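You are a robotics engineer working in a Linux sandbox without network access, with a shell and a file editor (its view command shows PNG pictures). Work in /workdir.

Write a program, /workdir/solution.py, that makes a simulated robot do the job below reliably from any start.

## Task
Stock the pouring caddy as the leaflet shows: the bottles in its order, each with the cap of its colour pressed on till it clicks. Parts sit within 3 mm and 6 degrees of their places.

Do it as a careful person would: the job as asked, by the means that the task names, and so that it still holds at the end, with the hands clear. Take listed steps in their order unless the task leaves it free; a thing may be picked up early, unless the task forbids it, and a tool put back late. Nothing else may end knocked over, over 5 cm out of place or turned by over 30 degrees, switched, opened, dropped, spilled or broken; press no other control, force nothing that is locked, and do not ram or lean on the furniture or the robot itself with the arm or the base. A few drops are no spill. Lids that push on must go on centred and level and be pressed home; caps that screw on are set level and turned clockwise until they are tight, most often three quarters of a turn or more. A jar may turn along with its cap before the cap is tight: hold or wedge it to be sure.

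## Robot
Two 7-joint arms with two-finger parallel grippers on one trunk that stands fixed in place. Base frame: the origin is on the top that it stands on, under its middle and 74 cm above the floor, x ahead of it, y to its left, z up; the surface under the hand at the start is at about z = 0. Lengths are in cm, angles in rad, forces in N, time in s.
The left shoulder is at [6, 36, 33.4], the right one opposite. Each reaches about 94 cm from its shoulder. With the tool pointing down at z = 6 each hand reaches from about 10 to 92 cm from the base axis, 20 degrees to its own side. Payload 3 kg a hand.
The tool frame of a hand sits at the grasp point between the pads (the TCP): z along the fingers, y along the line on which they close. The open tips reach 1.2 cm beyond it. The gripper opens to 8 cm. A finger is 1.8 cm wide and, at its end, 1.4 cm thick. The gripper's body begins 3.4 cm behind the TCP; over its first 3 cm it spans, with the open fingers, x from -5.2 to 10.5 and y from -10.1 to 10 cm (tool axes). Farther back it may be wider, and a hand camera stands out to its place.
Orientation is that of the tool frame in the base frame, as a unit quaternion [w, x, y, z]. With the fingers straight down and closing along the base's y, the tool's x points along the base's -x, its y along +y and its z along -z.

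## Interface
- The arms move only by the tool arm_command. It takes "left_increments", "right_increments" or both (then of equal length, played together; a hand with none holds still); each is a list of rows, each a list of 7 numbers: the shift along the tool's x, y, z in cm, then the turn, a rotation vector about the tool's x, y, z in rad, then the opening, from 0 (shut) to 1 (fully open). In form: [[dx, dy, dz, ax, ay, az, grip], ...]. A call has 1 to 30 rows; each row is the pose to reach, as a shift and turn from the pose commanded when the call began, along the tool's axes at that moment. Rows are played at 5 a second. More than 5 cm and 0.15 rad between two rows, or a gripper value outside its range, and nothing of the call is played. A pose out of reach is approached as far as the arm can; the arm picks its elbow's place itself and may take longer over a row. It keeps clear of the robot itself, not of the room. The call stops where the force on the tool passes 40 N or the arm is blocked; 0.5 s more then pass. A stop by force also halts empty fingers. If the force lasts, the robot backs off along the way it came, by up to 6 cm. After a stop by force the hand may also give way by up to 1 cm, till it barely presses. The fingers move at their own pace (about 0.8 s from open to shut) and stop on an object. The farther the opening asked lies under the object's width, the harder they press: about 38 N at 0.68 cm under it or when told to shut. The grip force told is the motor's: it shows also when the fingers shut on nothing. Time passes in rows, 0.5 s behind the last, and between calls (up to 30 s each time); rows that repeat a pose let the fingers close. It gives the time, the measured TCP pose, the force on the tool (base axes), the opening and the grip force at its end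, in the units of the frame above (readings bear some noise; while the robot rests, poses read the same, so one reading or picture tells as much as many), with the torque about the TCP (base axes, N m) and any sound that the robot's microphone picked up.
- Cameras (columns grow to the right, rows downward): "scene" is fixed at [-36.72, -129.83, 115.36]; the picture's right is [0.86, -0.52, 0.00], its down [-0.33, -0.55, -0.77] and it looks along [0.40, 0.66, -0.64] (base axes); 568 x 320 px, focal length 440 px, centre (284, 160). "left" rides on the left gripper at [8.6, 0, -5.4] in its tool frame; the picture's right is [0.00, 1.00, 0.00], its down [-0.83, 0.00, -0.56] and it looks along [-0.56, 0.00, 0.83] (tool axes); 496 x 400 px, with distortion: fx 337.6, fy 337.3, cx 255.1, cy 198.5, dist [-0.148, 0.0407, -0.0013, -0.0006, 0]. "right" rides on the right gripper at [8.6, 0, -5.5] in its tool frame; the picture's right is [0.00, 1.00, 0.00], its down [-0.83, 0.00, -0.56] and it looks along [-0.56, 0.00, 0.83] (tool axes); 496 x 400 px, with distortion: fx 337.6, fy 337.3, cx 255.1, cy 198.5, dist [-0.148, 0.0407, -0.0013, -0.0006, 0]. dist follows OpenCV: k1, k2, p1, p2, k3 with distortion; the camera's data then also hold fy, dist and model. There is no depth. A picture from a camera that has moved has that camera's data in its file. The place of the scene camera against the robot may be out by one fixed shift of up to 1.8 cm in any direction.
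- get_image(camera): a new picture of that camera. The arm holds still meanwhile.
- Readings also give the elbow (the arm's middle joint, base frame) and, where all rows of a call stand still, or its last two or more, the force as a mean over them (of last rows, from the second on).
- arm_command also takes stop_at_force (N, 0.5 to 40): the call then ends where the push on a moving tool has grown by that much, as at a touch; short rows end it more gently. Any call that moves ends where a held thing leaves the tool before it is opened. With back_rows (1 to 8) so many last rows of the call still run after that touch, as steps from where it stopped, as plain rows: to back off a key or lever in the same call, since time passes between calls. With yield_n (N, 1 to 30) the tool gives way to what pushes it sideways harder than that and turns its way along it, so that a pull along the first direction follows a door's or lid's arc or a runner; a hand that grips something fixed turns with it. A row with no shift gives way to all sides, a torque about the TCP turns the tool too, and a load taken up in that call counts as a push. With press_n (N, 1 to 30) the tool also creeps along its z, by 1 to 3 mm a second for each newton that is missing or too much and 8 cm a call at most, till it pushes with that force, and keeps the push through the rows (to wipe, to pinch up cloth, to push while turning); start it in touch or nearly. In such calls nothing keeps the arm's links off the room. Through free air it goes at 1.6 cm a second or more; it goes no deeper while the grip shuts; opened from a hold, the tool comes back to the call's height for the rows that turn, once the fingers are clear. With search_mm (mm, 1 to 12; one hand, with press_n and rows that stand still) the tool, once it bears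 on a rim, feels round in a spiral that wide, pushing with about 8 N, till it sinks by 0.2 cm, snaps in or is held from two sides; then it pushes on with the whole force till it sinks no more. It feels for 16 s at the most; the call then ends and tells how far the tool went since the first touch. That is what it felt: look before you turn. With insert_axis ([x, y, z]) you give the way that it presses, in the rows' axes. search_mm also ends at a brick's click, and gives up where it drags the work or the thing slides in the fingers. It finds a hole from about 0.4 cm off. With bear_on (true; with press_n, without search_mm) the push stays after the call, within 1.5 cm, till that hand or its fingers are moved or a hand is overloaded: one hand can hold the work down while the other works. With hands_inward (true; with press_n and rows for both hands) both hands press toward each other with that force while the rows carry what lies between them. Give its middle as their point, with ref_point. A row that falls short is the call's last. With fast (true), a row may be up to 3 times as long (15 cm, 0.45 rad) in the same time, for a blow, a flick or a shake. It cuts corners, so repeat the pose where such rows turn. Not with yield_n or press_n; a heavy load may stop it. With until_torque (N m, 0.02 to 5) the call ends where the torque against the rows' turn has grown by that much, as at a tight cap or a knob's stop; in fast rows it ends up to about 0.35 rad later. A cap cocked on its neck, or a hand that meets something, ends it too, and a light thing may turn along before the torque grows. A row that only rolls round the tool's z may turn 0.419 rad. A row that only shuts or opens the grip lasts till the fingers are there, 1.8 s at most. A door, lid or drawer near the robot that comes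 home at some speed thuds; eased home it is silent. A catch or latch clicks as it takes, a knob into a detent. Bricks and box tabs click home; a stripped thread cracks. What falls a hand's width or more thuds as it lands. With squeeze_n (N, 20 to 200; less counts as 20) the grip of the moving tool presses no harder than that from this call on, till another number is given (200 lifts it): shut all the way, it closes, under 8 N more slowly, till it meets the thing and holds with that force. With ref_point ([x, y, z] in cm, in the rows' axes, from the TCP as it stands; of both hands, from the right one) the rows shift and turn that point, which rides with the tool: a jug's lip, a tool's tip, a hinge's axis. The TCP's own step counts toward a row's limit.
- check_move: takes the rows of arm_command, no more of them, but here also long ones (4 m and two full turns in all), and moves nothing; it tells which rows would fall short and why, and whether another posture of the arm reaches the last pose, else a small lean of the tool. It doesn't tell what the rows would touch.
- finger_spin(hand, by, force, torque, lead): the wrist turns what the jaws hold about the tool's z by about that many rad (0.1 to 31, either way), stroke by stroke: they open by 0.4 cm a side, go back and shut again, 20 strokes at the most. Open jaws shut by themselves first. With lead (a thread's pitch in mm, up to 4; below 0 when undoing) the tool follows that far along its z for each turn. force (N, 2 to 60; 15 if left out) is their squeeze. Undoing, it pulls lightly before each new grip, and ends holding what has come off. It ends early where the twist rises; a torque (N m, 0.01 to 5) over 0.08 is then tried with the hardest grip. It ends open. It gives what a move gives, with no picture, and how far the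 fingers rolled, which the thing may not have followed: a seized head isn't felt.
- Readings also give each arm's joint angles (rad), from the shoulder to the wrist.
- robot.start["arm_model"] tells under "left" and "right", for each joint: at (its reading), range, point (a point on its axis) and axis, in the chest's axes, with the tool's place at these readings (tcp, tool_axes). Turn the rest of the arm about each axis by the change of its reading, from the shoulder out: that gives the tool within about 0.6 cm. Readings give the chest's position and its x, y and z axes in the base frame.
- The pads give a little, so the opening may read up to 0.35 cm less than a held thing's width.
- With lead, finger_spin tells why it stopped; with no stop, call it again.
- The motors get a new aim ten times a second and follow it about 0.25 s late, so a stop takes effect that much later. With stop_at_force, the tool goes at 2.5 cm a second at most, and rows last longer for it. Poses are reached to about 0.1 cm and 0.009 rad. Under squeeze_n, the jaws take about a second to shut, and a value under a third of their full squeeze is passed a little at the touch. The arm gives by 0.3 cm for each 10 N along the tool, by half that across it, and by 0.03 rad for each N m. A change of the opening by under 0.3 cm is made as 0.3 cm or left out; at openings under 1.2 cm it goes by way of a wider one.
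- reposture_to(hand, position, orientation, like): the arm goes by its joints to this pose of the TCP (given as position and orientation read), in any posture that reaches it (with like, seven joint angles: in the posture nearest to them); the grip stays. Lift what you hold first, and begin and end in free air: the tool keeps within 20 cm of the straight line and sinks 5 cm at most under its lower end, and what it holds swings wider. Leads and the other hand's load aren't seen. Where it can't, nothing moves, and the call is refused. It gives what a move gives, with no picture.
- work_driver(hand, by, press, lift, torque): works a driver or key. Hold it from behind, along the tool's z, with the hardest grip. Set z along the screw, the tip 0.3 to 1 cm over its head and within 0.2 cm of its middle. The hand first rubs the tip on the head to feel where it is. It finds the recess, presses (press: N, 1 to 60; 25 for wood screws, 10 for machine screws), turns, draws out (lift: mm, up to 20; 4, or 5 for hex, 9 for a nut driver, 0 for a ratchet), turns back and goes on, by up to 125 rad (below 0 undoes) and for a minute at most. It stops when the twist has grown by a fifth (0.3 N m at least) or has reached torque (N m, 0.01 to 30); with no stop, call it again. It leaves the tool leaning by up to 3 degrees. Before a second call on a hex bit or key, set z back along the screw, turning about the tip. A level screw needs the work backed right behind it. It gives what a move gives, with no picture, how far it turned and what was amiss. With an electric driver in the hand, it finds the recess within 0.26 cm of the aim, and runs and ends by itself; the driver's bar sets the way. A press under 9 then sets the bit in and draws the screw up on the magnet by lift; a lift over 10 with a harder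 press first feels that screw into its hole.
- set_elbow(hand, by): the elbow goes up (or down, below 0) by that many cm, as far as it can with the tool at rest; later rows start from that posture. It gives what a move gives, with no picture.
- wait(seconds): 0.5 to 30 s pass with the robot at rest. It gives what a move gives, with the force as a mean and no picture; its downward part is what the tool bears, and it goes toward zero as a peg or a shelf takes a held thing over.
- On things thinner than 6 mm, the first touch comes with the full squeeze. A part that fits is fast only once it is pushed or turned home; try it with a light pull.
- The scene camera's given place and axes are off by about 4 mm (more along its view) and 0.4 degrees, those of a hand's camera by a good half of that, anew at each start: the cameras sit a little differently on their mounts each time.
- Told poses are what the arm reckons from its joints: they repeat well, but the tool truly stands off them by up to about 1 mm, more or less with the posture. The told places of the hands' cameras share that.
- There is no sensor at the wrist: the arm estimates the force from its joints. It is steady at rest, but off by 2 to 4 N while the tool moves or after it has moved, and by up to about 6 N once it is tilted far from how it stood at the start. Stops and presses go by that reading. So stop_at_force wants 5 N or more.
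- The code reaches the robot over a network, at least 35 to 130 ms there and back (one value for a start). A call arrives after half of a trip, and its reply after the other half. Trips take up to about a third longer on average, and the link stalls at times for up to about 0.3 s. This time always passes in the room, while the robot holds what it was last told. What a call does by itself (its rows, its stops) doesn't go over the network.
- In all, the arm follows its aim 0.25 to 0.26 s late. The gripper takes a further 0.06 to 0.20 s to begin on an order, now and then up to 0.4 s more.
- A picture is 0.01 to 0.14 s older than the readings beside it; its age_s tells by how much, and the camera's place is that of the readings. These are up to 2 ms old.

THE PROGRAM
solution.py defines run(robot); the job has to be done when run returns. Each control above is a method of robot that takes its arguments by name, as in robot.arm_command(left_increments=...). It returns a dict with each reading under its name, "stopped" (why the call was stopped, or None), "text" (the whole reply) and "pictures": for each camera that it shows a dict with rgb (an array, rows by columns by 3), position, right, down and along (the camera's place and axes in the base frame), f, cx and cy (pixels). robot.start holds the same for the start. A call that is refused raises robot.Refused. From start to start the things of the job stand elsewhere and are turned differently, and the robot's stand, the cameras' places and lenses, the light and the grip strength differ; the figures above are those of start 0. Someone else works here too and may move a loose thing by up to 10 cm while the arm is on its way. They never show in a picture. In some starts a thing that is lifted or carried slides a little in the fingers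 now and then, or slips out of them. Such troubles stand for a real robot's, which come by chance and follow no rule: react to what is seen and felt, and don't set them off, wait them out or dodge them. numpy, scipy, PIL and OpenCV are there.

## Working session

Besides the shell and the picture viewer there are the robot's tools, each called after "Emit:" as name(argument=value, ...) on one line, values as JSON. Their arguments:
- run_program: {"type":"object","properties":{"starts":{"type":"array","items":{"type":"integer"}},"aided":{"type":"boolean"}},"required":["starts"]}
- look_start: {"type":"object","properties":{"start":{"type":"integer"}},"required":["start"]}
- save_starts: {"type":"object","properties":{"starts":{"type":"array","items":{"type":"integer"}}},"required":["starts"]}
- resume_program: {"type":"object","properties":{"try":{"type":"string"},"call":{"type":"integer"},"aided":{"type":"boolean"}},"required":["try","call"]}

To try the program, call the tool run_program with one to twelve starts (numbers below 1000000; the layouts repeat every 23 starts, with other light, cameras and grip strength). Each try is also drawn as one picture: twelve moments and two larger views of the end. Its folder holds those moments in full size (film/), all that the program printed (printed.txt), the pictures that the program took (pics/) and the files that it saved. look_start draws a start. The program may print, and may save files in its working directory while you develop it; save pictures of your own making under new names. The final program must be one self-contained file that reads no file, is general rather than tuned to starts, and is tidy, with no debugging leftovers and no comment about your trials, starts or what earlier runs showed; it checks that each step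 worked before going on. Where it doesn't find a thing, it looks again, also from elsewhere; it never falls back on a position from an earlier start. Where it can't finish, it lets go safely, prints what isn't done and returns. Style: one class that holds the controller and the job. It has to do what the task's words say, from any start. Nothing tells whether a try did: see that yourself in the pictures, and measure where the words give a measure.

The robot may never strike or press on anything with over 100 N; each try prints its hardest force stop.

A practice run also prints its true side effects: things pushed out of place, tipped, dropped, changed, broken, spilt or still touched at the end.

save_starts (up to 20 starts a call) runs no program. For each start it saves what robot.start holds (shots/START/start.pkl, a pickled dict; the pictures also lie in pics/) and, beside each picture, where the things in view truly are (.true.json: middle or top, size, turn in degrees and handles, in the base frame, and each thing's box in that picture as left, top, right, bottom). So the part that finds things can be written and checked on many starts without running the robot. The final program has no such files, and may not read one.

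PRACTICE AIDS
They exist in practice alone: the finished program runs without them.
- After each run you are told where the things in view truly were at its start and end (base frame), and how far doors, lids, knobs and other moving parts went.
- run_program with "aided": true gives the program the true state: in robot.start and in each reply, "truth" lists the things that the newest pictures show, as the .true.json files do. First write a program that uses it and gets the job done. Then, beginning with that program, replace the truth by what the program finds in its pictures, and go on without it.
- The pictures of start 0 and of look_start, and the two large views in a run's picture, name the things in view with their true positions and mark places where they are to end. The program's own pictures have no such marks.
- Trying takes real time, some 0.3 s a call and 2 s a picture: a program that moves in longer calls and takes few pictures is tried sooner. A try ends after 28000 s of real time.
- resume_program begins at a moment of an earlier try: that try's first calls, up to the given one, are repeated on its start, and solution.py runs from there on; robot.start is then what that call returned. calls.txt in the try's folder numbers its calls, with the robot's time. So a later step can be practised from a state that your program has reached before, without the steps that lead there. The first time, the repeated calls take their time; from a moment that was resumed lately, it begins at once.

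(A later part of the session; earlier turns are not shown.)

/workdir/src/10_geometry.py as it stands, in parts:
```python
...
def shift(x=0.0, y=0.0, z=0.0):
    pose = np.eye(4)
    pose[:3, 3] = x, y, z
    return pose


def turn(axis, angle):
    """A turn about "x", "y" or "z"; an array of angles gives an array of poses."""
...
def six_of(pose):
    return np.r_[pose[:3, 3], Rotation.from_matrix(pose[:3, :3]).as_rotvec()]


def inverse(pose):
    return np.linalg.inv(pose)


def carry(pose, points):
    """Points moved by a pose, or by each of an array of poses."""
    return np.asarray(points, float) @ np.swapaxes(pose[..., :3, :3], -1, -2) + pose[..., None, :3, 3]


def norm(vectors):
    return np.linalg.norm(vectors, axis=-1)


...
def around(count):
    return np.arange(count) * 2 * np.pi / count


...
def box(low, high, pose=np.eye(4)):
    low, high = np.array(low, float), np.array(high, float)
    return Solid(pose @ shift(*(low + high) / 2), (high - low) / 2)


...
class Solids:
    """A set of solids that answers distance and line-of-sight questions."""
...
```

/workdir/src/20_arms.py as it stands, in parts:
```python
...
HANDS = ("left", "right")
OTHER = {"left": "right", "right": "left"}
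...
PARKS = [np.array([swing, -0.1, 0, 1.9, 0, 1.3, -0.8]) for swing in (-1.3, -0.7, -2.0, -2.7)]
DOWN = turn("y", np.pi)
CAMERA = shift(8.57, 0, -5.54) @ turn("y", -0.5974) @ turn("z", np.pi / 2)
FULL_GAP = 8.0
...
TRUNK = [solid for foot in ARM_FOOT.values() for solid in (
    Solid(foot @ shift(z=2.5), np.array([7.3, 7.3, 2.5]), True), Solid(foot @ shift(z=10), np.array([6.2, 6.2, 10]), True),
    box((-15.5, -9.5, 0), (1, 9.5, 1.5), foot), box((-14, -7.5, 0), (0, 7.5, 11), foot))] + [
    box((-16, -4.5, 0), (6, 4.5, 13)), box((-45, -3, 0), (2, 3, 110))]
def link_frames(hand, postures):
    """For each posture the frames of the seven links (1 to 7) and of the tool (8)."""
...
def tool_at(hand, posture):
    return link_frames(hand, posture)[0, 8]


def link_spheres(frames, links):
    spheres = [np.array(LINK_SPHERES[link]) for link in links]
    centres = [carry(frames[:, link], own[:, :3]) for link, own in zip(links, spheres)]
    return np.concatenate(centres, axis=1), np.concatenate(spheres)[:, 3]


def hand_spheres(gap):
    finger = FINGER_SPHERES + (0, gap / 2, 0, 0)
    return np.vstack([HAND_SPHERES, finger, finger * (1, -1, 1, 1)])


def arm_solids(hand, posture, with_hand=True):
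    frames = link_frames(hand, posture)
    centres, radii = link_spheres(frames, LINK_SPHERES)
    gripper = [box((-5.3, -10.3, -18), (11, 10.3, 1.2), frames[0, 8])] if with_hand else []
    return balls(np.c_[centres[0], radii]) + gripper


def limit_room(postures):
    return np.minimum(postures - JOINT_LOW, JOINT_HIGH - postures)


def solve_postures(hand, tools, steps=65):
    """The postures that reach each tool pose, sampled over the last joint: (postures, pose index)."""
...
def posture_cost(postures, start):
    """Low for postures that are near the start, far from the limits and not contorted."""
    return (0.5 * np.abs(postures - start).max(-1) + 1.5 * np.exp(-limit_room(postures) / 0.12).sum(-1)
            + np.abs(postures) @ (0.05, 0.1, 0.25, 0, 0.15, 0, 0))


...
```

```bash
cd /workdir && cat dev/base.py dev/mont.py dev/meas.py show.py && python3 show.py 0 && ls runs runs/003_start0 shots/0 shots/0/pics
```

```text
import numpy as np, pickle, json
from scipy.spatial.transform import Rotation as Rot, Slerp

def quat_R(q): return Rot.from_quat([q[1],q[2],q[3],q[0]]).as_matrix()
def R_quat(R):
    q=Rot.from_matrix(R).as_quat(); return [float(q[3]),float(q[0]),float(q[1]),float(q[2])]
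def tool_R(yaw,tilt=0.0):
    "yaw: heading the camera looks toward; tilt>0 leans tool z back toward the camera's side (34deg: camera straight down)"
    R0=np.array([[-1,0,0],[0,1,0],[0,0,-1.]])
    return Rot.from_euler('z',yaw).as_matrix()@R0@Rot.from_euler('y',tilt).as_matrix()
class B:
    def __init__(s,robot):
        s.r=robot; s.st=dict(robot.start); s.grip={'left':1.0,'right':1.0}; s.log=[]
    def upd(s,r):
        s.st.update(r); return r
    def pose(s,h): return np.array(s.st[h+'_position'],float),quat_R(s.st[h+'_orientation'])
    def rows(s,h,p,R,step=4.5,turn=0.14,grip=None):
        p0,R0=s.pose(h)
        d=R0.T@(np.array(p,float)-p0); w=Rot.from_matrix(R0.T@R).as_rotvec()
        n=max(1,int(np.ceil(max(np.linalg.norm(d)/step,np.linalg.norm(w)/turn))))
        g=s.grip[h] if grip is None else grip
        return [[*map(float,d*i/n),*map(float,w*i/n),g] for i in range(1,n+1)]
    def move(s,h,p,R=None,step=4.5,turn=0.14,**kw):
        if R is None: R=s.pose(h)[1]
        for _ in range(5):
            rows=s.rows(h,p,R,step,turn)
            r=s.upd(s.r.arm_command(**{h+'_increments':rows[:30]},**kw))
            if len(rows)<=30 or r['stopped']: break
        p1,R1=s.pose(h)
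        print('move',h,np.round(p,2),'err',np.round(p1-p,2),round(np.linalg.norm(Rot.from_matrix(R1.T@R).as_rotvec()),4),r['stopped'],'q',s.st[h+'_joint angles'],'F',s.st[h+'_wrist_force'])
        return r
    def setgrip(s,h,g,**kw):
        s.grip[h]=g
        r=s.upd(s.r.arm_command(**{h+'_increments':[[0,0,0,0,0,0,g]]},**kw))
        print('grip',h,g,r[h+'_finger_gap'],r[h+'_finger_force']); return r
    def pic(s,c,tag=''):
        r=s.upd(s.r.get_image(camera=c))
        p=dict(r['pictures'][c]); p['tag']=tag; p['cam']=c
        p['read']={k:v for k,v in s.st.items() if k not in('pictures','arm_model')}
        s.log.append(p); return p
    def save(s): pickle.dump(s.log,open('log.pkl','wb'))
    def cam_to(s,h,c,yaw,tilt):
        R=tool_R(yaw,tilt); return s.move(h,np.array(c)-R@np.array([8.6,0,-5.4]),R)
import sys,pickle,cv2,numpy as np
def mont(ims,cols,out,sc=1.0):
    ims=[cv2.resize(i,None,fx=sc,fy=sc,interpolation=cv2.INTER_CUBIC) if sc!=1 else i for i in ims]
    H=max(i.shape[0] for i in ims);W=max(i.shape[1] for i in ims)
    rows=(len(ims)+cols-1)//cols
    o=np.zeros((rows*H,cols*W,3),np.uint8)
    for k,i in enumerate(ims): o[k//cols*H:k//cols*H+i.shape[0],k%cols*W:k%cols*W+i.shape[1]]=i
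    cv2.imwrite(out,o[...,::-1])
if __name__=='__main__':
    L=pickle.load(open(sys.argv[1]+'/log.pkl','rb'))
    idx=[int(a) for a in sys.argv[2].split(',')]
    mont([np.ascontiguousarray(L[i]['rgb'][::-1,::-1] if L[i]['cam']!='scene' else L[i]['rgb']) for i in idx],int(sys.argv[3]),'/workdir/pics/m.png',float(sys.argv[4]))
import sys; sys.path.insert(0,'/workdir/dev')
import numpy as np,cv2,pickle
from mont import mont
def proj(p,X):
    Rc=np.stack([p['right'],p['down'],p['along']],1); c=(np.asarray(X,float)-p['position'])@Rc
    return cv2.projectPoints(c.reshape(-1,3),np.zeros(3),np.zeros(3),np.array([[p['f'],0,p['cx']],[0,p.get('fy',p['f']),p['cy']],[0,0,1]]),np.array(p.get('dist',np.zeros(5)),float))[0][:,0]
def rect(p,o,eu,ev,ur,vr,sc,grid=1,gam=.75,pr=proj):
    U,V=np.meshgrid(np.arange(ur[0],ur[1],1/sc),np.arange(vr[1],vr[0],-1/sc))
    X=np.array(o,float)+U[...,None]*np.array(eu,float)+V[...,None]*np.array(ev,float)
    uv=pr(p,X.reshape(-1,3)).reshape(U.shape+(2,)).astype(np.float32)
    im=cv2.remap(p['rgb'] if isinstance(p,dict) else p.rgb,uv[...,0],uv[...,1],cv2.INTER_CUBIC); im=(255*(im/255)**gam).astype(np.uint8)
    g=im.copy()
    if grid:
      for u in np.arange(np.ceil(ur[0]/grid)*grid,ur[1],grid):
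        x=int(round((u-ur[0])*sc)); cv2.line(g,(x,0),(x,4000),(0,255,0),1);cv2.putText(im,'%g'%u,(x,12),0,.4,(255,0,0));cv2.putText(g,'%g'%u,(x,12),0,.4,(255,0,0))
      for v in np.arange(np.ceil(vr[0]/grid)*grid,vr[1],grid):
        y=int(round((vr[1]-v)*sc)); cv2.line(g,(0,y),(4000,y),(0,255,0),1);cv2.putText(im,'%g'%v,(0,y),0,.4,(255,0,0));cv2.putText(g,'%g'%v,(0,y),0,.4,(255,0,0))
    return cv2.addWeighted(im,.65,g,.35,0)
def side(p,c,ur,vr,sc,**k):
    d=np.array([c[0],c[1],0])-p['position'];d[2]=0;d/=np.linalg.norm(d)
    return rect(p,[c[0],c[1],0],[d[1],-d[0],0],[0,0,1],ur,vr,sc,**k)
import json,sys,pickle
import numpy as np
for s in sys.argv[1:]:
    d={}
    for c in ['scene','left','right']:
        j=json.load(open(f'shots/{s}/pics/000_{c}.true.json'))
        for t in j['things']:
            d[(t['name'],tuple(t['centre']))]=t
    print('start',s)
    st=pickle.load(open(f'shots/{s}/start.pkl','rb'))
    print(st['left_position'],st['right_position'],st['pictures']['scene']['position'])
    for k,t in sorted(d.items()): print('  ',{a:b for a,b in t.items() if a!='box'})
start 0
[53.43, -2.84, 25.36] [45.95, -46.97, 30.12] [ -36.72 -129.83  115.36]
   {'name': 'blue paint bottle', 'centre': [50.0, 13.9, 4.9], 'size': [3.6, 3.6, 9.8], 'yaw': -147.0, 'tilt': 0, 'foot_top_z': [0.0, 9.8]}
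   {'name': 'cup divider', 'centre': [46.2, -11.3, 3.8], 'size': [0.3, 4.3, 6.6], 'yaw': -92.0, 'tilt': 0, 'foot_top_z': [0.5, 7.1]}
   {'name': 'cup divider', 'centre': [46.3, -6.3, 3.8], 'size': [0.3, 4.3, 6.6], 'yaw': -92.0, 'tilt': 0, 'foot_top_z': [0.5, 7.1]}
   {'name': 'flower strainer', 'centre': [36.5, -51.3, 2.7], 'size': [4.8, 4.8, 5.3], 'yaw': 116.0, 'tilt': 0, 'foot_top_z': [0.0, 5.3]}
   {'name': 'measuring cup', 'centre': [22.9, -36.1, 2.4], 'size': [3.8, 3.8, 4.8], 'yaw': 179.0, 'tilt': 0, 'foot_top_z': [0.0, 4.8]}
   {'name': 'orange paint bottle', 'centre': [15.9, 25.6, 4.9], 'size': [3.6, 3.6, 9.8], 'yaw': 33.0, 'tilt': 0, 'foot_top_z': [0.0, 9.8]}
   {'name': 'orange spout cap', 'centre': [45.7, -26.6, 0.9], 'size': [1.7, 1.7, 2.4], 'yaw': -130.0, 'tilt': 90, 'foot_top_z': [0.0, 1.7]}
   {'name': 'paint stirrer', 'centre': [45.9, -21.1, 6.3], 'size': [1.8, 0.3, 11.5], 'yaw': -2.0, 'tilt': 2, 'foot_top_z': [0.5, 12.0]}
   {'name': 'paint stirrer', 'centre': [46.0, -16.1, 6.3], 'size': [1.8, 0.3, 11.5], 'yaw': -2.0, 'tilt': 2, 'foot_top_z': [0.5, 12.0]}
   {'name': 'pouring caddy', 'centre': [30.7, -13.7, 2.1], 'size': [35.6, 15.0, 4.2], 'yaw': -90.0, 'tilt': 0, 'foot_top_z': [0.0, 4.2]}
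   {'name': 'purple paint bottle', 'centre': [46.5, 5.3, 4.9], 'size': [3.6, 3.6, 9.8], 'yaw': -58.0, 'tilt': 0, 'foot_top_z': [0.0, 9.8]}
   {'name': 'red paint bottle', 'centre': [39.9, 11.0, 4.9], 'size': [3.6, 3.6, 9.8], 'yaw': 43.0, 'tilt': 0, 'foot_top_z': [0.0, 9.8]}
   {'name': 'red spout cap', 'centre': [17.6, -36.5, 0.9], 'size': [1.7, 1.7, 2.4], 'yaw': -107.0, 'tilt': 90, 'foot_top_z': [0.0, 1.7]}
   {'name': 'small black canvas', 'centre': [49.7, -40.7, 0.9], 'size': [5.0, 5.0, 1.8], 'yaw': 44.0, 'tilt': 0, 'foot_top_z': [0.0, 1.8]}
   {'name': 'split cup', 'centre': [36.5, -40.5, 2.5], 'size': [7.8, 5.0, 5.0], 'yaw': -97.0, 'tilt': 0, 'foot_top_z': [0.0, 5.0]}
   {'name': 'yellow paint bottle', 'centre': [11.2, -7.7, 4.9], 'size': [3.6, 3.6, 9.8], 'yaw': 166.0, 'tilt': 0, 'foot_top_z': [0.0, 9.8]}
runs:
003_start0
004_start0
005_start0
006_start0

runs/003_start0:
calls.txt
film
film.png
log.pkl
pics
printed.txt
solution.py

shots/0:
pics
start.pkl

shots/0/pics:
000_left.json
000_left.png
000_left.true.json
000_right.json
000_right.png
000_right.true.json
000_scene.json
000_scene.png
000_scene.true.json
```

View /workdir/start0/pics/000_scene.png

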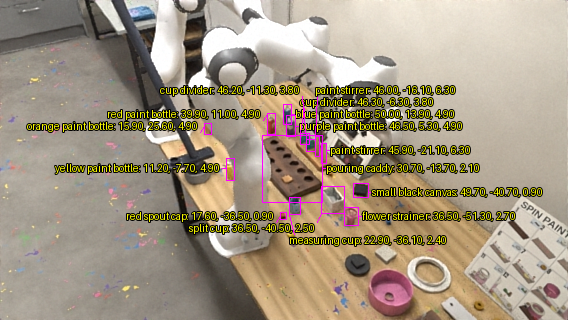

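```bash
cd /workdir && python3 dev/mont.py runs/003_start0 0,4,5,9,11,12 3 1.2 && ls pics && cat runs/006_start0/calls.txt | head -30 && cat runs/006_start0/printed.txt | head -40
```

```text
lefts.png
m.png
m2.png
rights.png
s0.png
s1.png
s10.png
s11.png
s2.png
s3.png
s4.png
s5.png
s6.png
s7.png
s8.png
s9.png
sc0.png
sc1.png
sc2.png
1 1.0 s arm_command
2 2.4 s arm_command
3 3.7 s arm_command
4 5.5 s arm_command
5 6.6 s wait
6 7.8 s wait
7 8.9 s wait
8 9.7 s arm_command
9 10.6 s arm_command
10 11.4 s arm_command
11 12.2 s arm_command
12 13.1 s arm_command
13 13.9 s arm_command
14 14.7 s arm_command
15 15.6 s arm_command
16 16.4 s arm_command
17 17.2 s arm_command
18 18.1 s arm_command
19 18.9 s arm_command
20 19.8 s arm_command
21 20.6 s arm_command
22 21.4 s arm_command
23 22.3 s arm_command
24 23.1 s arm_command
25 23.9 s arm_command
26 24.8 s arm_command
27 25.8 s arm_command
28 26.9 s arm_command
29 27.9 s arm_command
30 28.9 s arm_command
move right [ 40 -50  35] err [-0.11 -0.01  0.  ] 0.0028 None q [-0.314, -0.583, -0.072, 2.585, -0.042, 1.136, -0.358] F [0.3, -0.2, -2.3]
move left [45  0 36] err [-0.01 -0.01 -0.02] 0.0049 None q [0.635, -0.073, 0.108, 2.084, 0.009, 1.127, 0.74] F [0.4, -2.3, 0.0]
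grip left 0.6 4.8 0.1
move left [39.9 11.  16. ] err [-0.08  0.14 -0.05] 0.002 None q [0.541, -0.058, 0.096, 2.662, 0.007, 0.536, 1.154] F [0.3, -0.7, 2.3]
arr [-0.08  0.14 -0.05] [ 1 -2  0] [0.3, -0.7, 2.3] 4.8 5.5
wait [-0.05  0.07 -0.02] [ 2 -1 -2] [0.5, -1.0, 2.3] 4.8 6.6
wait [-0.05  0.07 -0.02] [ 2 -1 -2] [0.6, -1.0, 2.2] 4.8 7.8
wait [-0.05  0.07 -0.02] [ 2 -1 -2] [0.6, -1.2, 2.3] 4.8 8.9
zero [-0.05  0.07 -0.02] [ 2 -1 -2] [0.4, -0.8, 2.3] 4.8 9.7
zero [-0.05  0.07 -0.02] [ 2 -1 -2] [0.5, -0.8, 2.4] 4.8 10.6
zero [-0.05  0.07 -0.02] [ 2 -1 -2] [0.5, -1.0, 2.4] 4.8 11.4
zero [-0.05  0.07 -0.02] [ 2 -1 -2] [0.5, -0.7, 2.5] 4.8 12.2
y.04 [-0.05  0.07 -0.02] [ 2 -1 -2] [0.6, -0.9, 2.3] 4.8 13.1
y.04 [-0.05  0.07 -0.02] [ 2 -1 -2] [0.2, -0.8, 2.4] 4.8 13.9
y.04 [-0.08  0.19  0.02] [ 1 -2 -2] [0.7, -0.9, 1.5] 4.8 14.7
y.04 [-0.09  0.16  0.  ] [ 2 -1 -2] [0.4, -0.9, 1.9] 4.8 15.6
y.04 [-0.09  0.17  0.01] [ 2 -1 -2] [0.5, -0.8, 1.7] 4.8 16.4
y.04 [-0.15  0.31 -0.01] [ 2 -1 -2] [0.6, -0.8, 1.8] 4.8 17.2
ry.003 [-0.15  0.31 -0.02] [ 2 -1 -2] [0.9, -0.8, 1.9] 4.8 18.1
ry.003 [-0.15  0.32 -0.02] [-5  3 -2] [0.8, -0.7, 1.6] 4.8 18.9
ry.003 [-0.15  0.32 -0.03] [-1 12 -2] [0.8, -0.7, 1.8] 4.8 19.8
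ry.003 [-0.14  0.31 -0.03] [-1 12 -2] [0.4, -0.5, 1.9] 4.8 20.6
ry.003 [-0.14  0.32 -0.03] [-9 16 -2] [0.8, -0.8, 1.7] 4.8 21.4
move left [39.9 11.  16. ] err [ 0.01 -0.04  0.08] 0.0045 None q [0.541, -0.056, 0.098, 2.655, 0.005, 0.543, 1.155] F [0.9, -0.7, 0.8]
corr [ 0.01 -0.04  0.08] [ 2 -1 -4] [0.9, -0.7, 0.8] 4.8 22.3
move left [39.9 11.  16. ] err [ 0.   -0.02 -0.02] 0.0033 None q [0.541, -0.054, 0.098, 2.656, 0.005, 0.539, 1.154] F [0.9, -0.7, 1.1]
corr [ 0.   -0.02 -0.02] [ 2 -1 -2] [0.9, -0.7, 1.1] 4.8 23.1
move left [39.9 11.  16. ] err [ 0.   -0.01 -0.02] 0.0072 None q [0.539, -0.054, 0.098, 2.656, 0.005, 0.539, 1.164] F [0.7, -0.5, 1.4]
corr [ 0.   -0.01 -0.02] [ 2 -1  7] [0.7, -0.5, 1.4] 4.8 23.9
move left [39.9 11.  16. ] err [ 0.   -0.01 -0.03] 0.0059 None q [0.541, -0.054, 0.096, 2.656, 0.023, 0.538, 1.138] F [1.0, -0.9, 1.4]
corr [ 0.   -0.01 -0.03] [-5  3 -2] [1.0, -0.9, 1.4] 4.8 24.8
down [-0.04  0.04 -3.99] [-3  3 -4] [-0.8, -0.7, -0.2] 4.8 25.8
up [-0.07  0.06 -0.02] [-5  3 -2] [1.2, -1.7, -0.4] 4.8 26.9
down [-0.04  0.04 -4.02] [-3  3 -4] [0.2, -1.1, 0.8] 4.8 27.9
up [-0.07  0.08 -0.02] [-5  3 -2] [-0.3, -0.8, -1.2] 4.8 28.9
sdown [-0.04  0.06 -4.03] [-5  3 -2] [1.0, -1.6, 0.7] 4.8 32.0
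sup [-0.02  0.05  0.05] [-5  3 -2] [0.8, -0.7, -0.6] 4.8 35.0
sdown [ 0.01  0.05 -3.98] [-5  3 -2] [0.2, -2.6, 0.3] 4.8 38.0
sup [-0.06  0.04 -0.01] [-5  3 -2] [-0.5, -1.1, -1.3] 4.8 41.1
move left [39.9  11.    8.25] err [ 0.08 -0.06  0.  ] 0.0026 None q [0.529, 0.183, 0.096, 2.649, -0.065, 0.312, 1.206] F [-0.2, -1.3, 0.4]
```

View /workdir/pics/m.png

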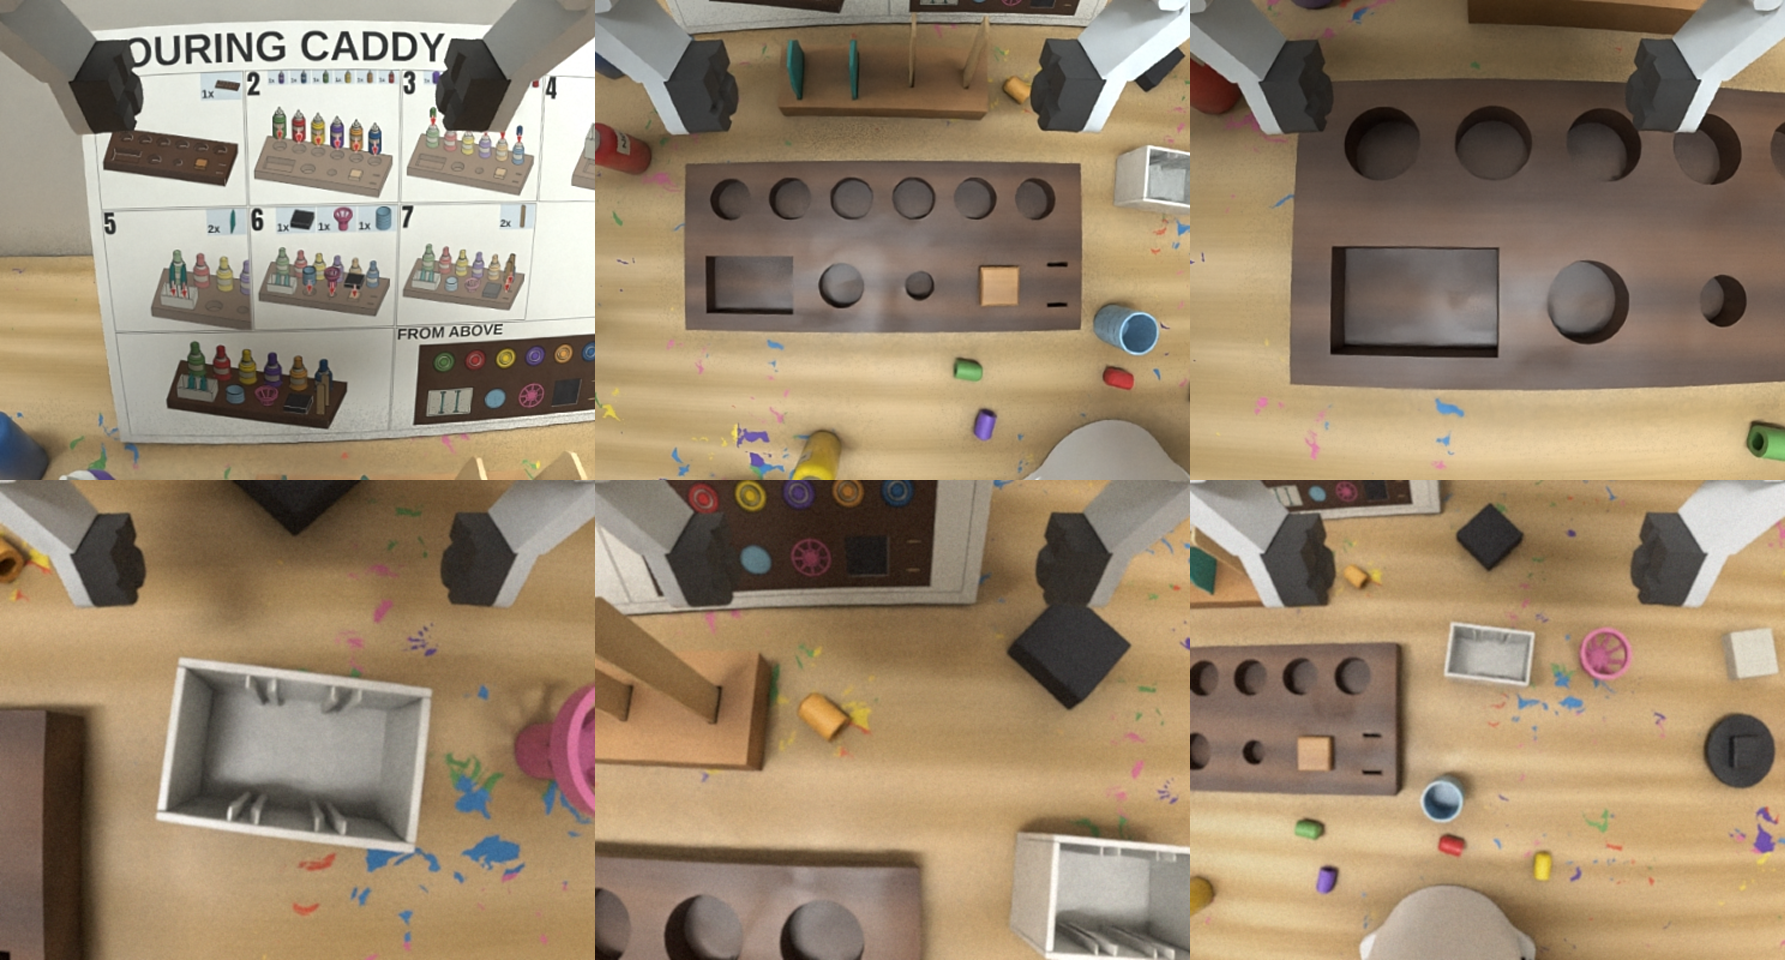

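```bash
cd /workdir && cat > dev/t4.py <<'E'
import pickle,numpy as np,json
exec(open('src/10_geometry.py').read()); exec(open('src/20_arms.py').read())
np.set_printoptions(precision=3,suppress=True,linewidth=200)
for s in range(0,23):
    st=pickle.load(open(f'shots/{s}/start.pkl','rb'))
    o=[]
    for h in HANDS:
        p=st['pictures'][h]; C=np.eye(4); C[:3]=np.c_[p['right'],p['down'],p['along'],p['position']]
        T=shift(*st[h+'_position']); T[:3,:3]=Rotation.from_quat(np.roll(st[h+'_orientation'],-1)).as_matrix()
        o.append(six_of(inverse(CAMERA)@inverse(T)@C))
    print(s,*o,st['left_position'],st['right_position'])
print({k:v for k,v in st['pictures']['left'].items() if k!='rgb'}); print([k for k in st])
for s in range(23):
    d={}
    for c in ['scene','left','right']:
        for t in json.load(open(f'shots/{s}/pics/000_{c}.true.json'))['things']: d[(t['name'],tuple(t['centre']))]=t
    cad=[t for t in d.values() if t['name']=='pouring caddy'][0]
    F=inverse(shift(*cad['centre'][:2])@turn('z',np.radians(cad['yaw'])))
    print(s,cad['centre'][:2],cad['yaw'],[(t['name'][-7:],carry(F,[t['centre']])[0,:2].round(1).tolist(),t['yaw']-cad['yaw'],t['tilt']) for t in d.values() if t['name'] in('cup divider','paint stirrer')])
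E
python3 dev/t4.py
```

```text
0 [-0.003  0.033 -0.014  0.     0.001 -0.   ] [-0.11  -0.061  0.124  0.     0.002 -0.   ] [53.43, -2.84, 25.36] [45.95, -46.97, 30.12]
1 [ 0.017  0.022  0.003  0.001 -0.     0.001] [ 0.02   0.046  0.128 -0.     0.001  0.   ] [66.11, 14.65, 28.63] [49.93, -36.52, 29.66]
2 [ 0.023  0.005  0.028 -0.001  0.001 -0.001] [-0.062  0.023  0.128  0.    -0.    -0.001] [41.16, 56.24, 35.69] [48.38, 3.55, 32.61]
3 [ 0.    -0.028  0.005 -0.001  0.001 -0.001] [ 0.12  -0.048  0.124 -0.     0.    -0.   ] [38.45, 49.61, 29.4] [53.1, 3.84, 32.07]
4 [ 0.007  0.011  0.02   0.    -0.002  0.   ] [-0.08  -0.067  0.099  0.001 -0.    -0.001] [43.1, 51.5, 35.25] [60.24, 7.46, 25.72]
5 [-0.043 -0.008 -0.006  0.001 -0.     0.002] [ 0.13  -0.075  0.058  0.001  0.001  0.001] [62.68, 24.96, 27.61] [54.06, -22.65, 32.68]
6 [ 0.033 -0.001  0.003 -0.002  0.002 -0.001] [-0.05   0.016  0.119 -0.002  0.002 -0.002] [47.24, 29.11, 29.43] [63.56, -13.14, 31.22]
7 [ 0.017  0.025  0.017  0.    -0.001 -0.001] [-0.093  0.004  0.136  0.001 -0.    -0.001] [42.08, 52.35, 35.67] [57.29, 1.5, 32.3]
8 [ 0.019  0.039 -0.022  0.002  0.002 -0.001] [ 0.07   0.082  0.164  0.001  0.001 -0.001] [60.1, 33.93, 27.46] [50.16, -20.21, 25.97]
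9 [-0.033  0.058  0.003  0.     0.001 -0.001] [-0.07  -0.114  0.043  0.001  0.001 -0.001] [6.77, 77.96, 34.63] [54.79, 7.71, 35.05]
10 [-0.039  0.02  -0.011 -0.001 -0.001 -0.   ] [ 0.    -0.155  0.015 -0.     0.    -0.   ] [50.67, 44.16, 27.07] [62.28, -3.22, 33.37]
11 [-0.003 -0.025  0.019 -0.    -0.002  0.002] [ 0.077 -0.1    0.041 -0.    -0.001  0.   ] [55.54, 7.05, 33.98] [47.04, -30.34, 28.17]
12 [ 0.01   0.008  0.006 -0.001  0.    -0.001] [-0.017  0.035  0.145 -0.001 -0.    -0.001] [55.38, 41.35, 32.7] [53.59, -6.39, 33.6]
13 [ 0.013 -0.011  0.017  0.     0.002 -0.001] [-0.083 -0.04   0.094  0.001  0.001 -0.001] [56.36, 36.56, 24.84] [62.26, -19.14, 32.54]
14 [-0.03   0.058  0.039  0.     0.001 -0.001] [-0.019 -0.177  0.046 -0.002 -0.001 -0.001] [64.51, -0.53, 28.52] [42.58, -46.9, 33.19]
15 [ 0.01  -0.012 -0.017  0.002  0.001 -0.   ] [ 0.064  0.047  0.125 -0.    -0.001  0.   ] [54.74, -3.5, 35.64] [43.71, -49.54, 30.4]
16 [ 0.03  -0.008 -0.006 -0.     0.001 -0.002] [-0.053  0.036  0.161  0.     0.001 -0.002] [61.19, 11.33, 28.04] [51.74, -35.89, 29.47]
17 [ 0.004  0.008  0.006 -0.001 -0.001 -0.001] [ 0.02   0.035  0.145 -0.001 -0.001 -0.001] [39.69, 51.22, 29.04] [48.45, 2.29, 35.48]
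18 [ 0.     0.028 -0.005  0.    -0.    -0.   ] [-0.045 -0.176  0.134  0.     0.001 -0.   ] [61.15, 29.13, 24.93] [52.46, -15.73, 34.39]
19 [-0.02   0.039  0.014 -0.     0.     0.001] [-0.033 -0.147  0.018  0.    -0.001  0.002] [51.34, 41.31, 26.53] [51.45, -7.06, 35.45]
20 [-0.02  -0.003 -0.014  0.003  0.001 -0.001] [ 0.1   -0.034  0.122  0.002  0.001 -0.001] [49.16, 15.6, 32.67] [57.24, -31.77, 35.04]
21 [-0.03  -0.056  0.011 -0.001 -0.001  0.   ] [ 0.087 -0.112  0.093 -0.    -0.001  0.001] [44.03, 50.75, 25.93] [62.54, 2.37, 28.53]
22 [-0.02   0.042 -0.008  0.    -0.001 -0.001] [-0.06  -0.156  0.051  0.     0.001 -0.001] [6.87, 77.96, 32.8] [48.49, 1.75, 34.8]
{'position': array([-1.67, 77.94, 38.37]), 'right': array([-0.001,  1.   , -0.001]), 'down': array([0.827, 0.001, 0.562]), 'along': array([ 0.562, -0.001, -0.827]), 'f': 337.6, 'cx': 255.1, 'cy': 198.5, 'fy': 337.3, 'dist': array([-0.148,  0.041, -0.001, -0.001,  0.   ]), 'model': 'radial', 'age_s': 0.05}
['stopped', 'text', 'clock', 'left_position', 'left_orientation', 'left_wrist_force', 'left_torque', 'left_finger_gap', 'left_finger_force', 'left_joint angles', 'left_elbow', 'right_position', 'right_orientation', 'right_wrist_force', 'right_torque', 'right_finger_gap', 'right_finger_force', 'right_joint angles', 'right_elbow', 'chest position', 'chest axes', 'pictures', 'arm_model']
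0 [30.7, -13.7] -90.0 [('divider', [-7.4, 15.6], -2.0, 0), ('stirrer', [2.4, 15.3], 88.0, 2), ('divider', [-2.4, 15.5], -2.0, 0), ('stirrer', [7.4, 15.2], 88.0, 2)]
1 [30.9, -0.4] -91.0 [('divider', [-8.0, 14.0], 15.0, 0), ('stirrer', [1.4, 16.5], 105.0, 2), ('divider', [-3.2, 15.3], 15.0, 0), ('stirrer', [6.3, 17.9], 105.0, 2)]
2 [31.1, 48.1] -92.0 [('divider', [-7.8, 13.3], 7.0, 0), ('stirrer', [1.9, 14.6], 97.0, 2), ('divider', [-2.9, 13.9], 7.0, 0), ('stirrer', [6.9, 15.1], 97.0, 2)]
3 [30.8, 36.8] -90.0 [('divider', [-7.7, 13.2], 0.0, 0), ('stirrer', [2.1, 13.2], 90.0, 2), ('divider', [-2.7, 13.2], 0.0, 0), ('stirrer', [7.1, 13.2], 90.0, 2)]
4 [30.5, 26.1] -95.0 [('divider', [-12.3, 15.4], 6.0, 0), ('stirrer', [-2.5, 16.3], 96.0, 2), ('divider', [-7.3, 15.8], 6.0, 0), ('stirrer', [2.4, 16.9], 96.0, 2)]
5 [19.4, 9.5] 71.0 [('divider', [11.6, -25.8], -161.0, 0), ('stirrer', [2.4, -29.0], -71.0, 2), ('divider', [6.9, -27.4], -161.0, 0), ('stirrer', [-2.4, -30.5], -71.0, 2)]
6 [31.0, 17.0] -90.0 [('divider', [-8.5, 16.6], -12.0, 0), ('stirrer', [1.0, 14.6], 78.0, 2), ('divider', [-3.7, 15.6], -12.0, 0), ('stirrer', [5.9, 13.5], 78.0, 2)]
7 [29.0, 14.3] -92.0 [('divider', [-10.5, 16.1], 5.0, 0), ('stirrer', [-0.7, 16.9], 95.0, 2), ('divider', [-5.5, 16.5], 5.0, 0)]
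8 [22.1, 8.5] -113.0 [('divider', [-14.6, 21.5], 27.0, 0), ('stirrer', [-5.9, 26.1], 117.0, 2), ('divider', [-10.1, 23.8], 27.0, 0), ('stirrer', [-1.4, 28.4], 117.0, 2)]
9 [25.9, 49.8] -88.0 [('divider', [-5.2, 14.7], -5.0, 0), ('stirrer', [4.6, 13.8], 85.0, 2), ('divider', [-0.2, 14.3], -5.0, 0), ('stirrer', [9.6, 13.5], 85.0, 2)]
10 [29.2, 12.0] -91.0 [('divider', [-11.1, 14.2], 6.0, 0), ('stirrer', [-1.4, 15.2], 96.0, 2), ('divider', [-6.2, 14.7], 6.0, 0), ('stirrer', [3.6, 15.8], 96.0, 2)]
11 [30.8, -6.4] -94.0 [('divider', [-14.1, 17.2], -6.0, 0), ('stirrer', [-4.4, 16.1], 84.0, 2), ('divider', [-9.2, 16.7], -6.0, 0), ('stirrer', [0.5, 15.6], 84.0, 2)]
12 [31.0, 17.0] -90.0 [('divider', [-6.2, 13.9], -1.0, 0), ('stirrer', [3.6, 13.7], 89.0, 2), ('divider', [-1.2, 13.8], -1.0, 0), ('stirrer', [8.6, 13.7], 89.0, 2)]
13 [30.4, 17.9] -87.0 [('divider', [-6.9, 15.6], -1.0, 0), ('stirrer', [2.9, 15.5], 89.0, 2), ('divider', [-1.9, 15.5], -1.0, 0), ('stirrer', [7.9, 15.4], 89.0, 2)]
14 [30.9, -17.8] -86.0 [('divider', [-18.2, 18.4], -15.0, 0), ('stirrer', [-3.8, 14.6], 75.0, 2)]
15 [31.1, -9.8] -90.0 [('divider', [-8.7, 13.9], 1.0, 0), ('stirrer', [1.1, 14.1], 91.0, 2), ('divider', [-3.7, 14.0], 1.0, 0), ('stirrer', [6.1, 14.2], 91.0, 2)]
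16 [31.6, -2.2] -89.0 [('divider', [-7.6, 13.2], -3.0, 0), ('stirrer', [2.2, 12.7], 87.0, 2), ('divider', [-2.6, 12.9], -3.0, 0), ('stirrer', [7.2, 12.4], 87.0, 2)]
17 [31.0, 27.0] -90.0 [('divider', [-7.1, 13.5], 4.0, 0), ('stirrer', [2.7, 14.1], 94.0, 2), ('divider', [-2.1, 13.8], 4.0, 0), ('stirrer', [7.7, 14.5], 94.0, 2)]
18 [30.5, 5.5] -90.0 [('stirrer', [-2.4, 14.6], 97.0, 2), ('stirrer', [2.6, 15.2], 97.0, 2)]
19 [30.6, 16.7] -89.0 [('divider', [-12.2, 12.7], 2.0, 0), ('stirrer', [-2.4, 13.0], 92.0, 2), ('divider', [-7.2, 12.9], 2.0, 0), ('stirrer', [2.6, 13.2], 92.0, 2)]
20 [31.0, 7.0] -90.0 [('divider', [-7.5, 13.0], 0.0, 0), ('stirrer', [2.3, 13.0], 90.0, 2), ('divider', [-2.5, 13.0], 0.0, 0), ('stirrer', [7.3, 13.0], 90.0, 2)]
21 [31.0, 42.0] -90.0 [('divider', [-2.9, 14.0], 1.0, 0), ('stirrer', [6.9, 14.2], 91.0, 2), ('divider', [2.1, 14.1], 1.0, 0), ('stirrer', [11.9, 14.3], 91.0, 2)]
22 [31.0, 47.0] -90.0 [('divider', [-8.7, 13.6], 13.0, 0), ('stirrer', [0.9, 15.9], 103.0, 2), ('divider', [-3.8, 14.8], 13.0, 0), ('stirrer', [5.7, 17.1], 103.0, 2)]
```

```bash
cd /workdir
cat > src/50_motion.py <<'E'
# ------------------------------------------------------------------------ controller and job

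CRUISE = 13.5  # Height above which hands and loads cross the table.
Reach = namedtuple("Reach", "cost hand tool hover posture")


class Setback(Exception):
    """A step did not work."""


class CaddyStocker:
    """Drives the robot and does the job."""

    # ---- talking to the robot

    def call(self, control, **arguments):
        """Runs a control and returns why it was stopped, if it was."""
        try:
            reply = getattr(self.robot, control)(**arguments)
        except self.robot.Refused as refusal:
            raise Setback(f"{control} was refused: {refusal}") from refusal
        self.reading.update(reply)
        return reply["stopped"]

    def read(self, hand, name):
        return np.array(self.reading[f"{hand}_{name}"], float)

    def tool(self, hand):
        pose = shift(*self.read(hand, "position"))
        pose[:3, :3] = Rotation.from_quat(np.roll(self.read(hand, "orientation"), -1)).as_matrix()
        return pose

    def posture(self, hand):
        return self.read(hand, "joint angles")

    def play(self, hand, steps, **options):
        rows = [[*map(float, step), self.opening[hand] / FULL_GAP] for step in steps]
        return self.call("arm_command", **{f"{hand}_increments": rows}, **options)

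    def glide(self, hand, goal, stride=3.0, **options):
        """Moves the tool along a straight line, by at most stride for each row."""
        way = six_of(inverse(self.tool(hand)) @ goal)
        count = min(int(max(norm(way[:3]) / stride, norm(way[3:]) / 0.1)) + 1, 30)
        return self.play(hand, np.linspace(0, way, count + 1)[1:], **options)

    def set_fingers(self, hand, opening, **options):
        self.opening[hand] = float(np.clip(opening, 0, FULL_GAP))
        self.play(hand, [np.zeros(6)], **options)

    # ---- planning motions

    def room(self, hand, postures, scene, spheres):
        """For each posture the gap to the scene and to the arm itself, beyond what is the least allowed."""
        frames = link_frames(hand, postures)
        wrist, wrist_radii = link_spheres(frames, (5, 6))
        upper, upper_radii = link_spheres(frames, (1, 2))
        gripper = carry(frames[:, 8], spheres[:, :3])
        far, far_radii = np.hstack([wrist[:, 3:], gripper[:, ::3]]), np.r_[wrist_radii[3:], spheres[::3, 3]]
        own = norm(far[:, :, None] - upper[:, None]) - far_radii[:, None] - upper_radii
        fore = norm(gripper[:, 7:, None] - wrist[:, None, :5]) - spheres[7:, 3, None] - wrist_radii[:5]
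        return np.min([scene.room(*link_spheres(frames, range(2, 7))) - 0.8, scene.room(gripper, spheres[:, 3]),
                       own.min((1, 2)), fore.min((1, 2))], axis=0)

    def route(self, hand, goal, scene, spheres):
        """Postures from the present one to the goal between which the arm can swing freely."""
        start = self.posture(hand)
        rng = np.random.default_rng(0)
        vias = (start + rng.uniform(size=(600, 1)) * (goal - start)
                + rng.normal(size=(600, 7)) * np.linspace(0.15, 0.9, 600)[:, None] * (1, 1, 0.6, 1, 0.6, 0.7, 1))
        end_room = self.room(hand, np.array([start, goal]), scene, spheres)

        def passable(a, b):
            path = np.linspace(a, b, int(np.abs(b - a).max() / 0.035) + 2)
            wanted = np.minimum(1.5, np.min([room - 0.1 + 4 * np.abs(path - end).max(1)
                                             for room, end in zip(end_room, (start, goal))], axis=0))
            return all((self.room(hand, path[first::5], scene, spheres) >= wanted[first::5]).all()
                       for first in (2, 4, 0, 1, 3) if first < len(path))

        if passable(start, goal):
            return [start, goal]
        vias = vias[limit_room(vias).min(1) > 0.1]
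        nodes = np.vstack([goal, vias[self.room(hand, vias, scene, spheres) > 2.5][:150]])
        to_goal = norm(nodes - goal) + 0.5 * (np.arange(len(nodes)) > 0)
        queue, reached = [(0.0, 0.0, -1, ())], set()
        for _ in range(2500):
            if not queue:
                break
            _, length, node, trail = heapq.heappop(queue)
            points = [start] + [nodes[index] for index in trail]
            if node in reached or trail and not passable(*points[-2:]):
                continue
            if node == 0:
                return points
            reached.add(node)
            lengths = length + norm(nodes - points[-1]) + 0.5
            for index, total in enumerate(lengths):
                heapq.heappush(queue, (total + 3 * to_goal[index], total, index, trail + (index,)))
        raise Setback(f"no free way for the {hand} arm")

    def travel(self, hand, goal):
        """Swings an arm to a posture, high over the table."""
        points = self.route(hand, goal, self.scene(hand, crossing=True), self.spheres(hand))
        for a, b in zip(points, points[1:]):
            for posture in np.linspace(a, b, int(np.abs(b - a)[:6].max() / 0.9) + 2)[1:]:
                pose = tool_at(hand, posture)
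                stopped = self.call("reposture_to", hand=hand, position=pose[:3, 3].tolist(), like=posture.tolist(),
                                    orientation=np.roll(Rotation.from_matrix(pose[:3, :3]).as_quat(), 1).tolist())
                if stopped:
                    raise Setback(stopped)
E
cat > dev/hook.py <<'E'


# ==== DEV HOOK (not in the final build)
import pickle as _pickle, time as _time


class _Recorder:
    def __init__(self, robot):
        self._r, self.log = robot, []
        self.Refused, self.start = robot.Refused, robot.start
        self.log.append(("start", {}, dict(robot.start)))
        self.truth = robot.start.get("truth")

    def __getattr__(self, name):
        def f(**kw):
            try:
                r = getattr(self._r, name)(**kw)
            except self._r.Refused as e:
                self.log.append((name, kw, str(e))); print("REFUSED", name, e)
                raise
            self.log.append((name, kw, dict(r)))
            if r.get("truth") is not None: self.truth = r["truth"]
            if r.get("stopped"): print(f"  [{len(self.log) - 1}] t={r.get('clock')} STOP {name}: {r['stopped']}")
            return r
        return f

    def save(self):
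        _pickle.dump(self.log, open("rec.pkl", "wb"))
E
cat > dev/x_survey.py <<'E'
np.set_printoptions(precision=2, suppress=True, linewidth=200)
class Dev(CaddyStocker):
    def __init__(self, robot):
        self.robot=robot; self.reading=dict(robot.start); self.opening=dict.fromkeys(HANDS,FULL_GAP)
    def spheres(self,hand): return hand_spheres(self.opening[hand])
    def scene(self,hand,crossing=False):
        o=OTHER[hand]
        return Solids(TRUNK+arm_solids(o,self.posture(o))+[box((-50,-200,-20),(100,200,14)),box((70,-200,0),(100,200,200)),box((56,-200,0),(100,200,33))])
    def view(self,hand,target,dist):
        cams=np.array([shift(*target)@turn('z',h)@turn('y',s)@shift(z=dist)@DOWN@turn('z',np.pi/2) for s in(0,-0.2,-0.4) for h in around(12)])
        tools=cams@inverse(CAMERA)
        Q,I=solve_postures(hand,tools)
        c=posture_cost(Q,self.posture(hand))+(I//12)*0.3
        o=np.argsort(c)[:400]
        ok=self.room(hand,Q[o],self.scene(hand),self.spheres(hand))>2
        if not ok.any(): print('no view',target); return
        q=Q[o[ok][0]]; print(hand,target,I[o[ok][0]],q,c[o[ok][0]])
        self.travel(hand,q); print('   got',self.posture(hand)-q,self.reading['clock'])
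        self.call('wait',seconds=0.5); self.call('get_image',camera=hand)
    def go(self):
        for h in HANDS:
            T=self.tool(h); G=T.copy(); G[2,3]=39; self.glide(h,G); G[0,3]=min(G[0,3],46); self.glide(h,G)
        self.travel('right',PARKS[0])
        for x,y in [(44,0),(44,27),(44,54),(44,81),(16,81),(20,54),(20,27),(18,0)]: self.view('left',(x,y,0),45)
        self.travel('left',PARKS[0])
        for x,y in [(16,-54),(44,-54),(44,-27),(20,-27),(18,0)]: self.view('right',(x,y,0),45)
        self.travel('right',PARKS[0]); self.call('get_image',camera='scene')
def run(robot):
    rec=_Recorder(robot)
    try: Dev(rec).go()
    finally: rec.save()
E
cat src/10_geometry.py src/20_arms.py src/50_motion.py dev/hook.py dev/x_survey.py > solution.py && python3 -c "import solution"
```

```text
(no output)
```

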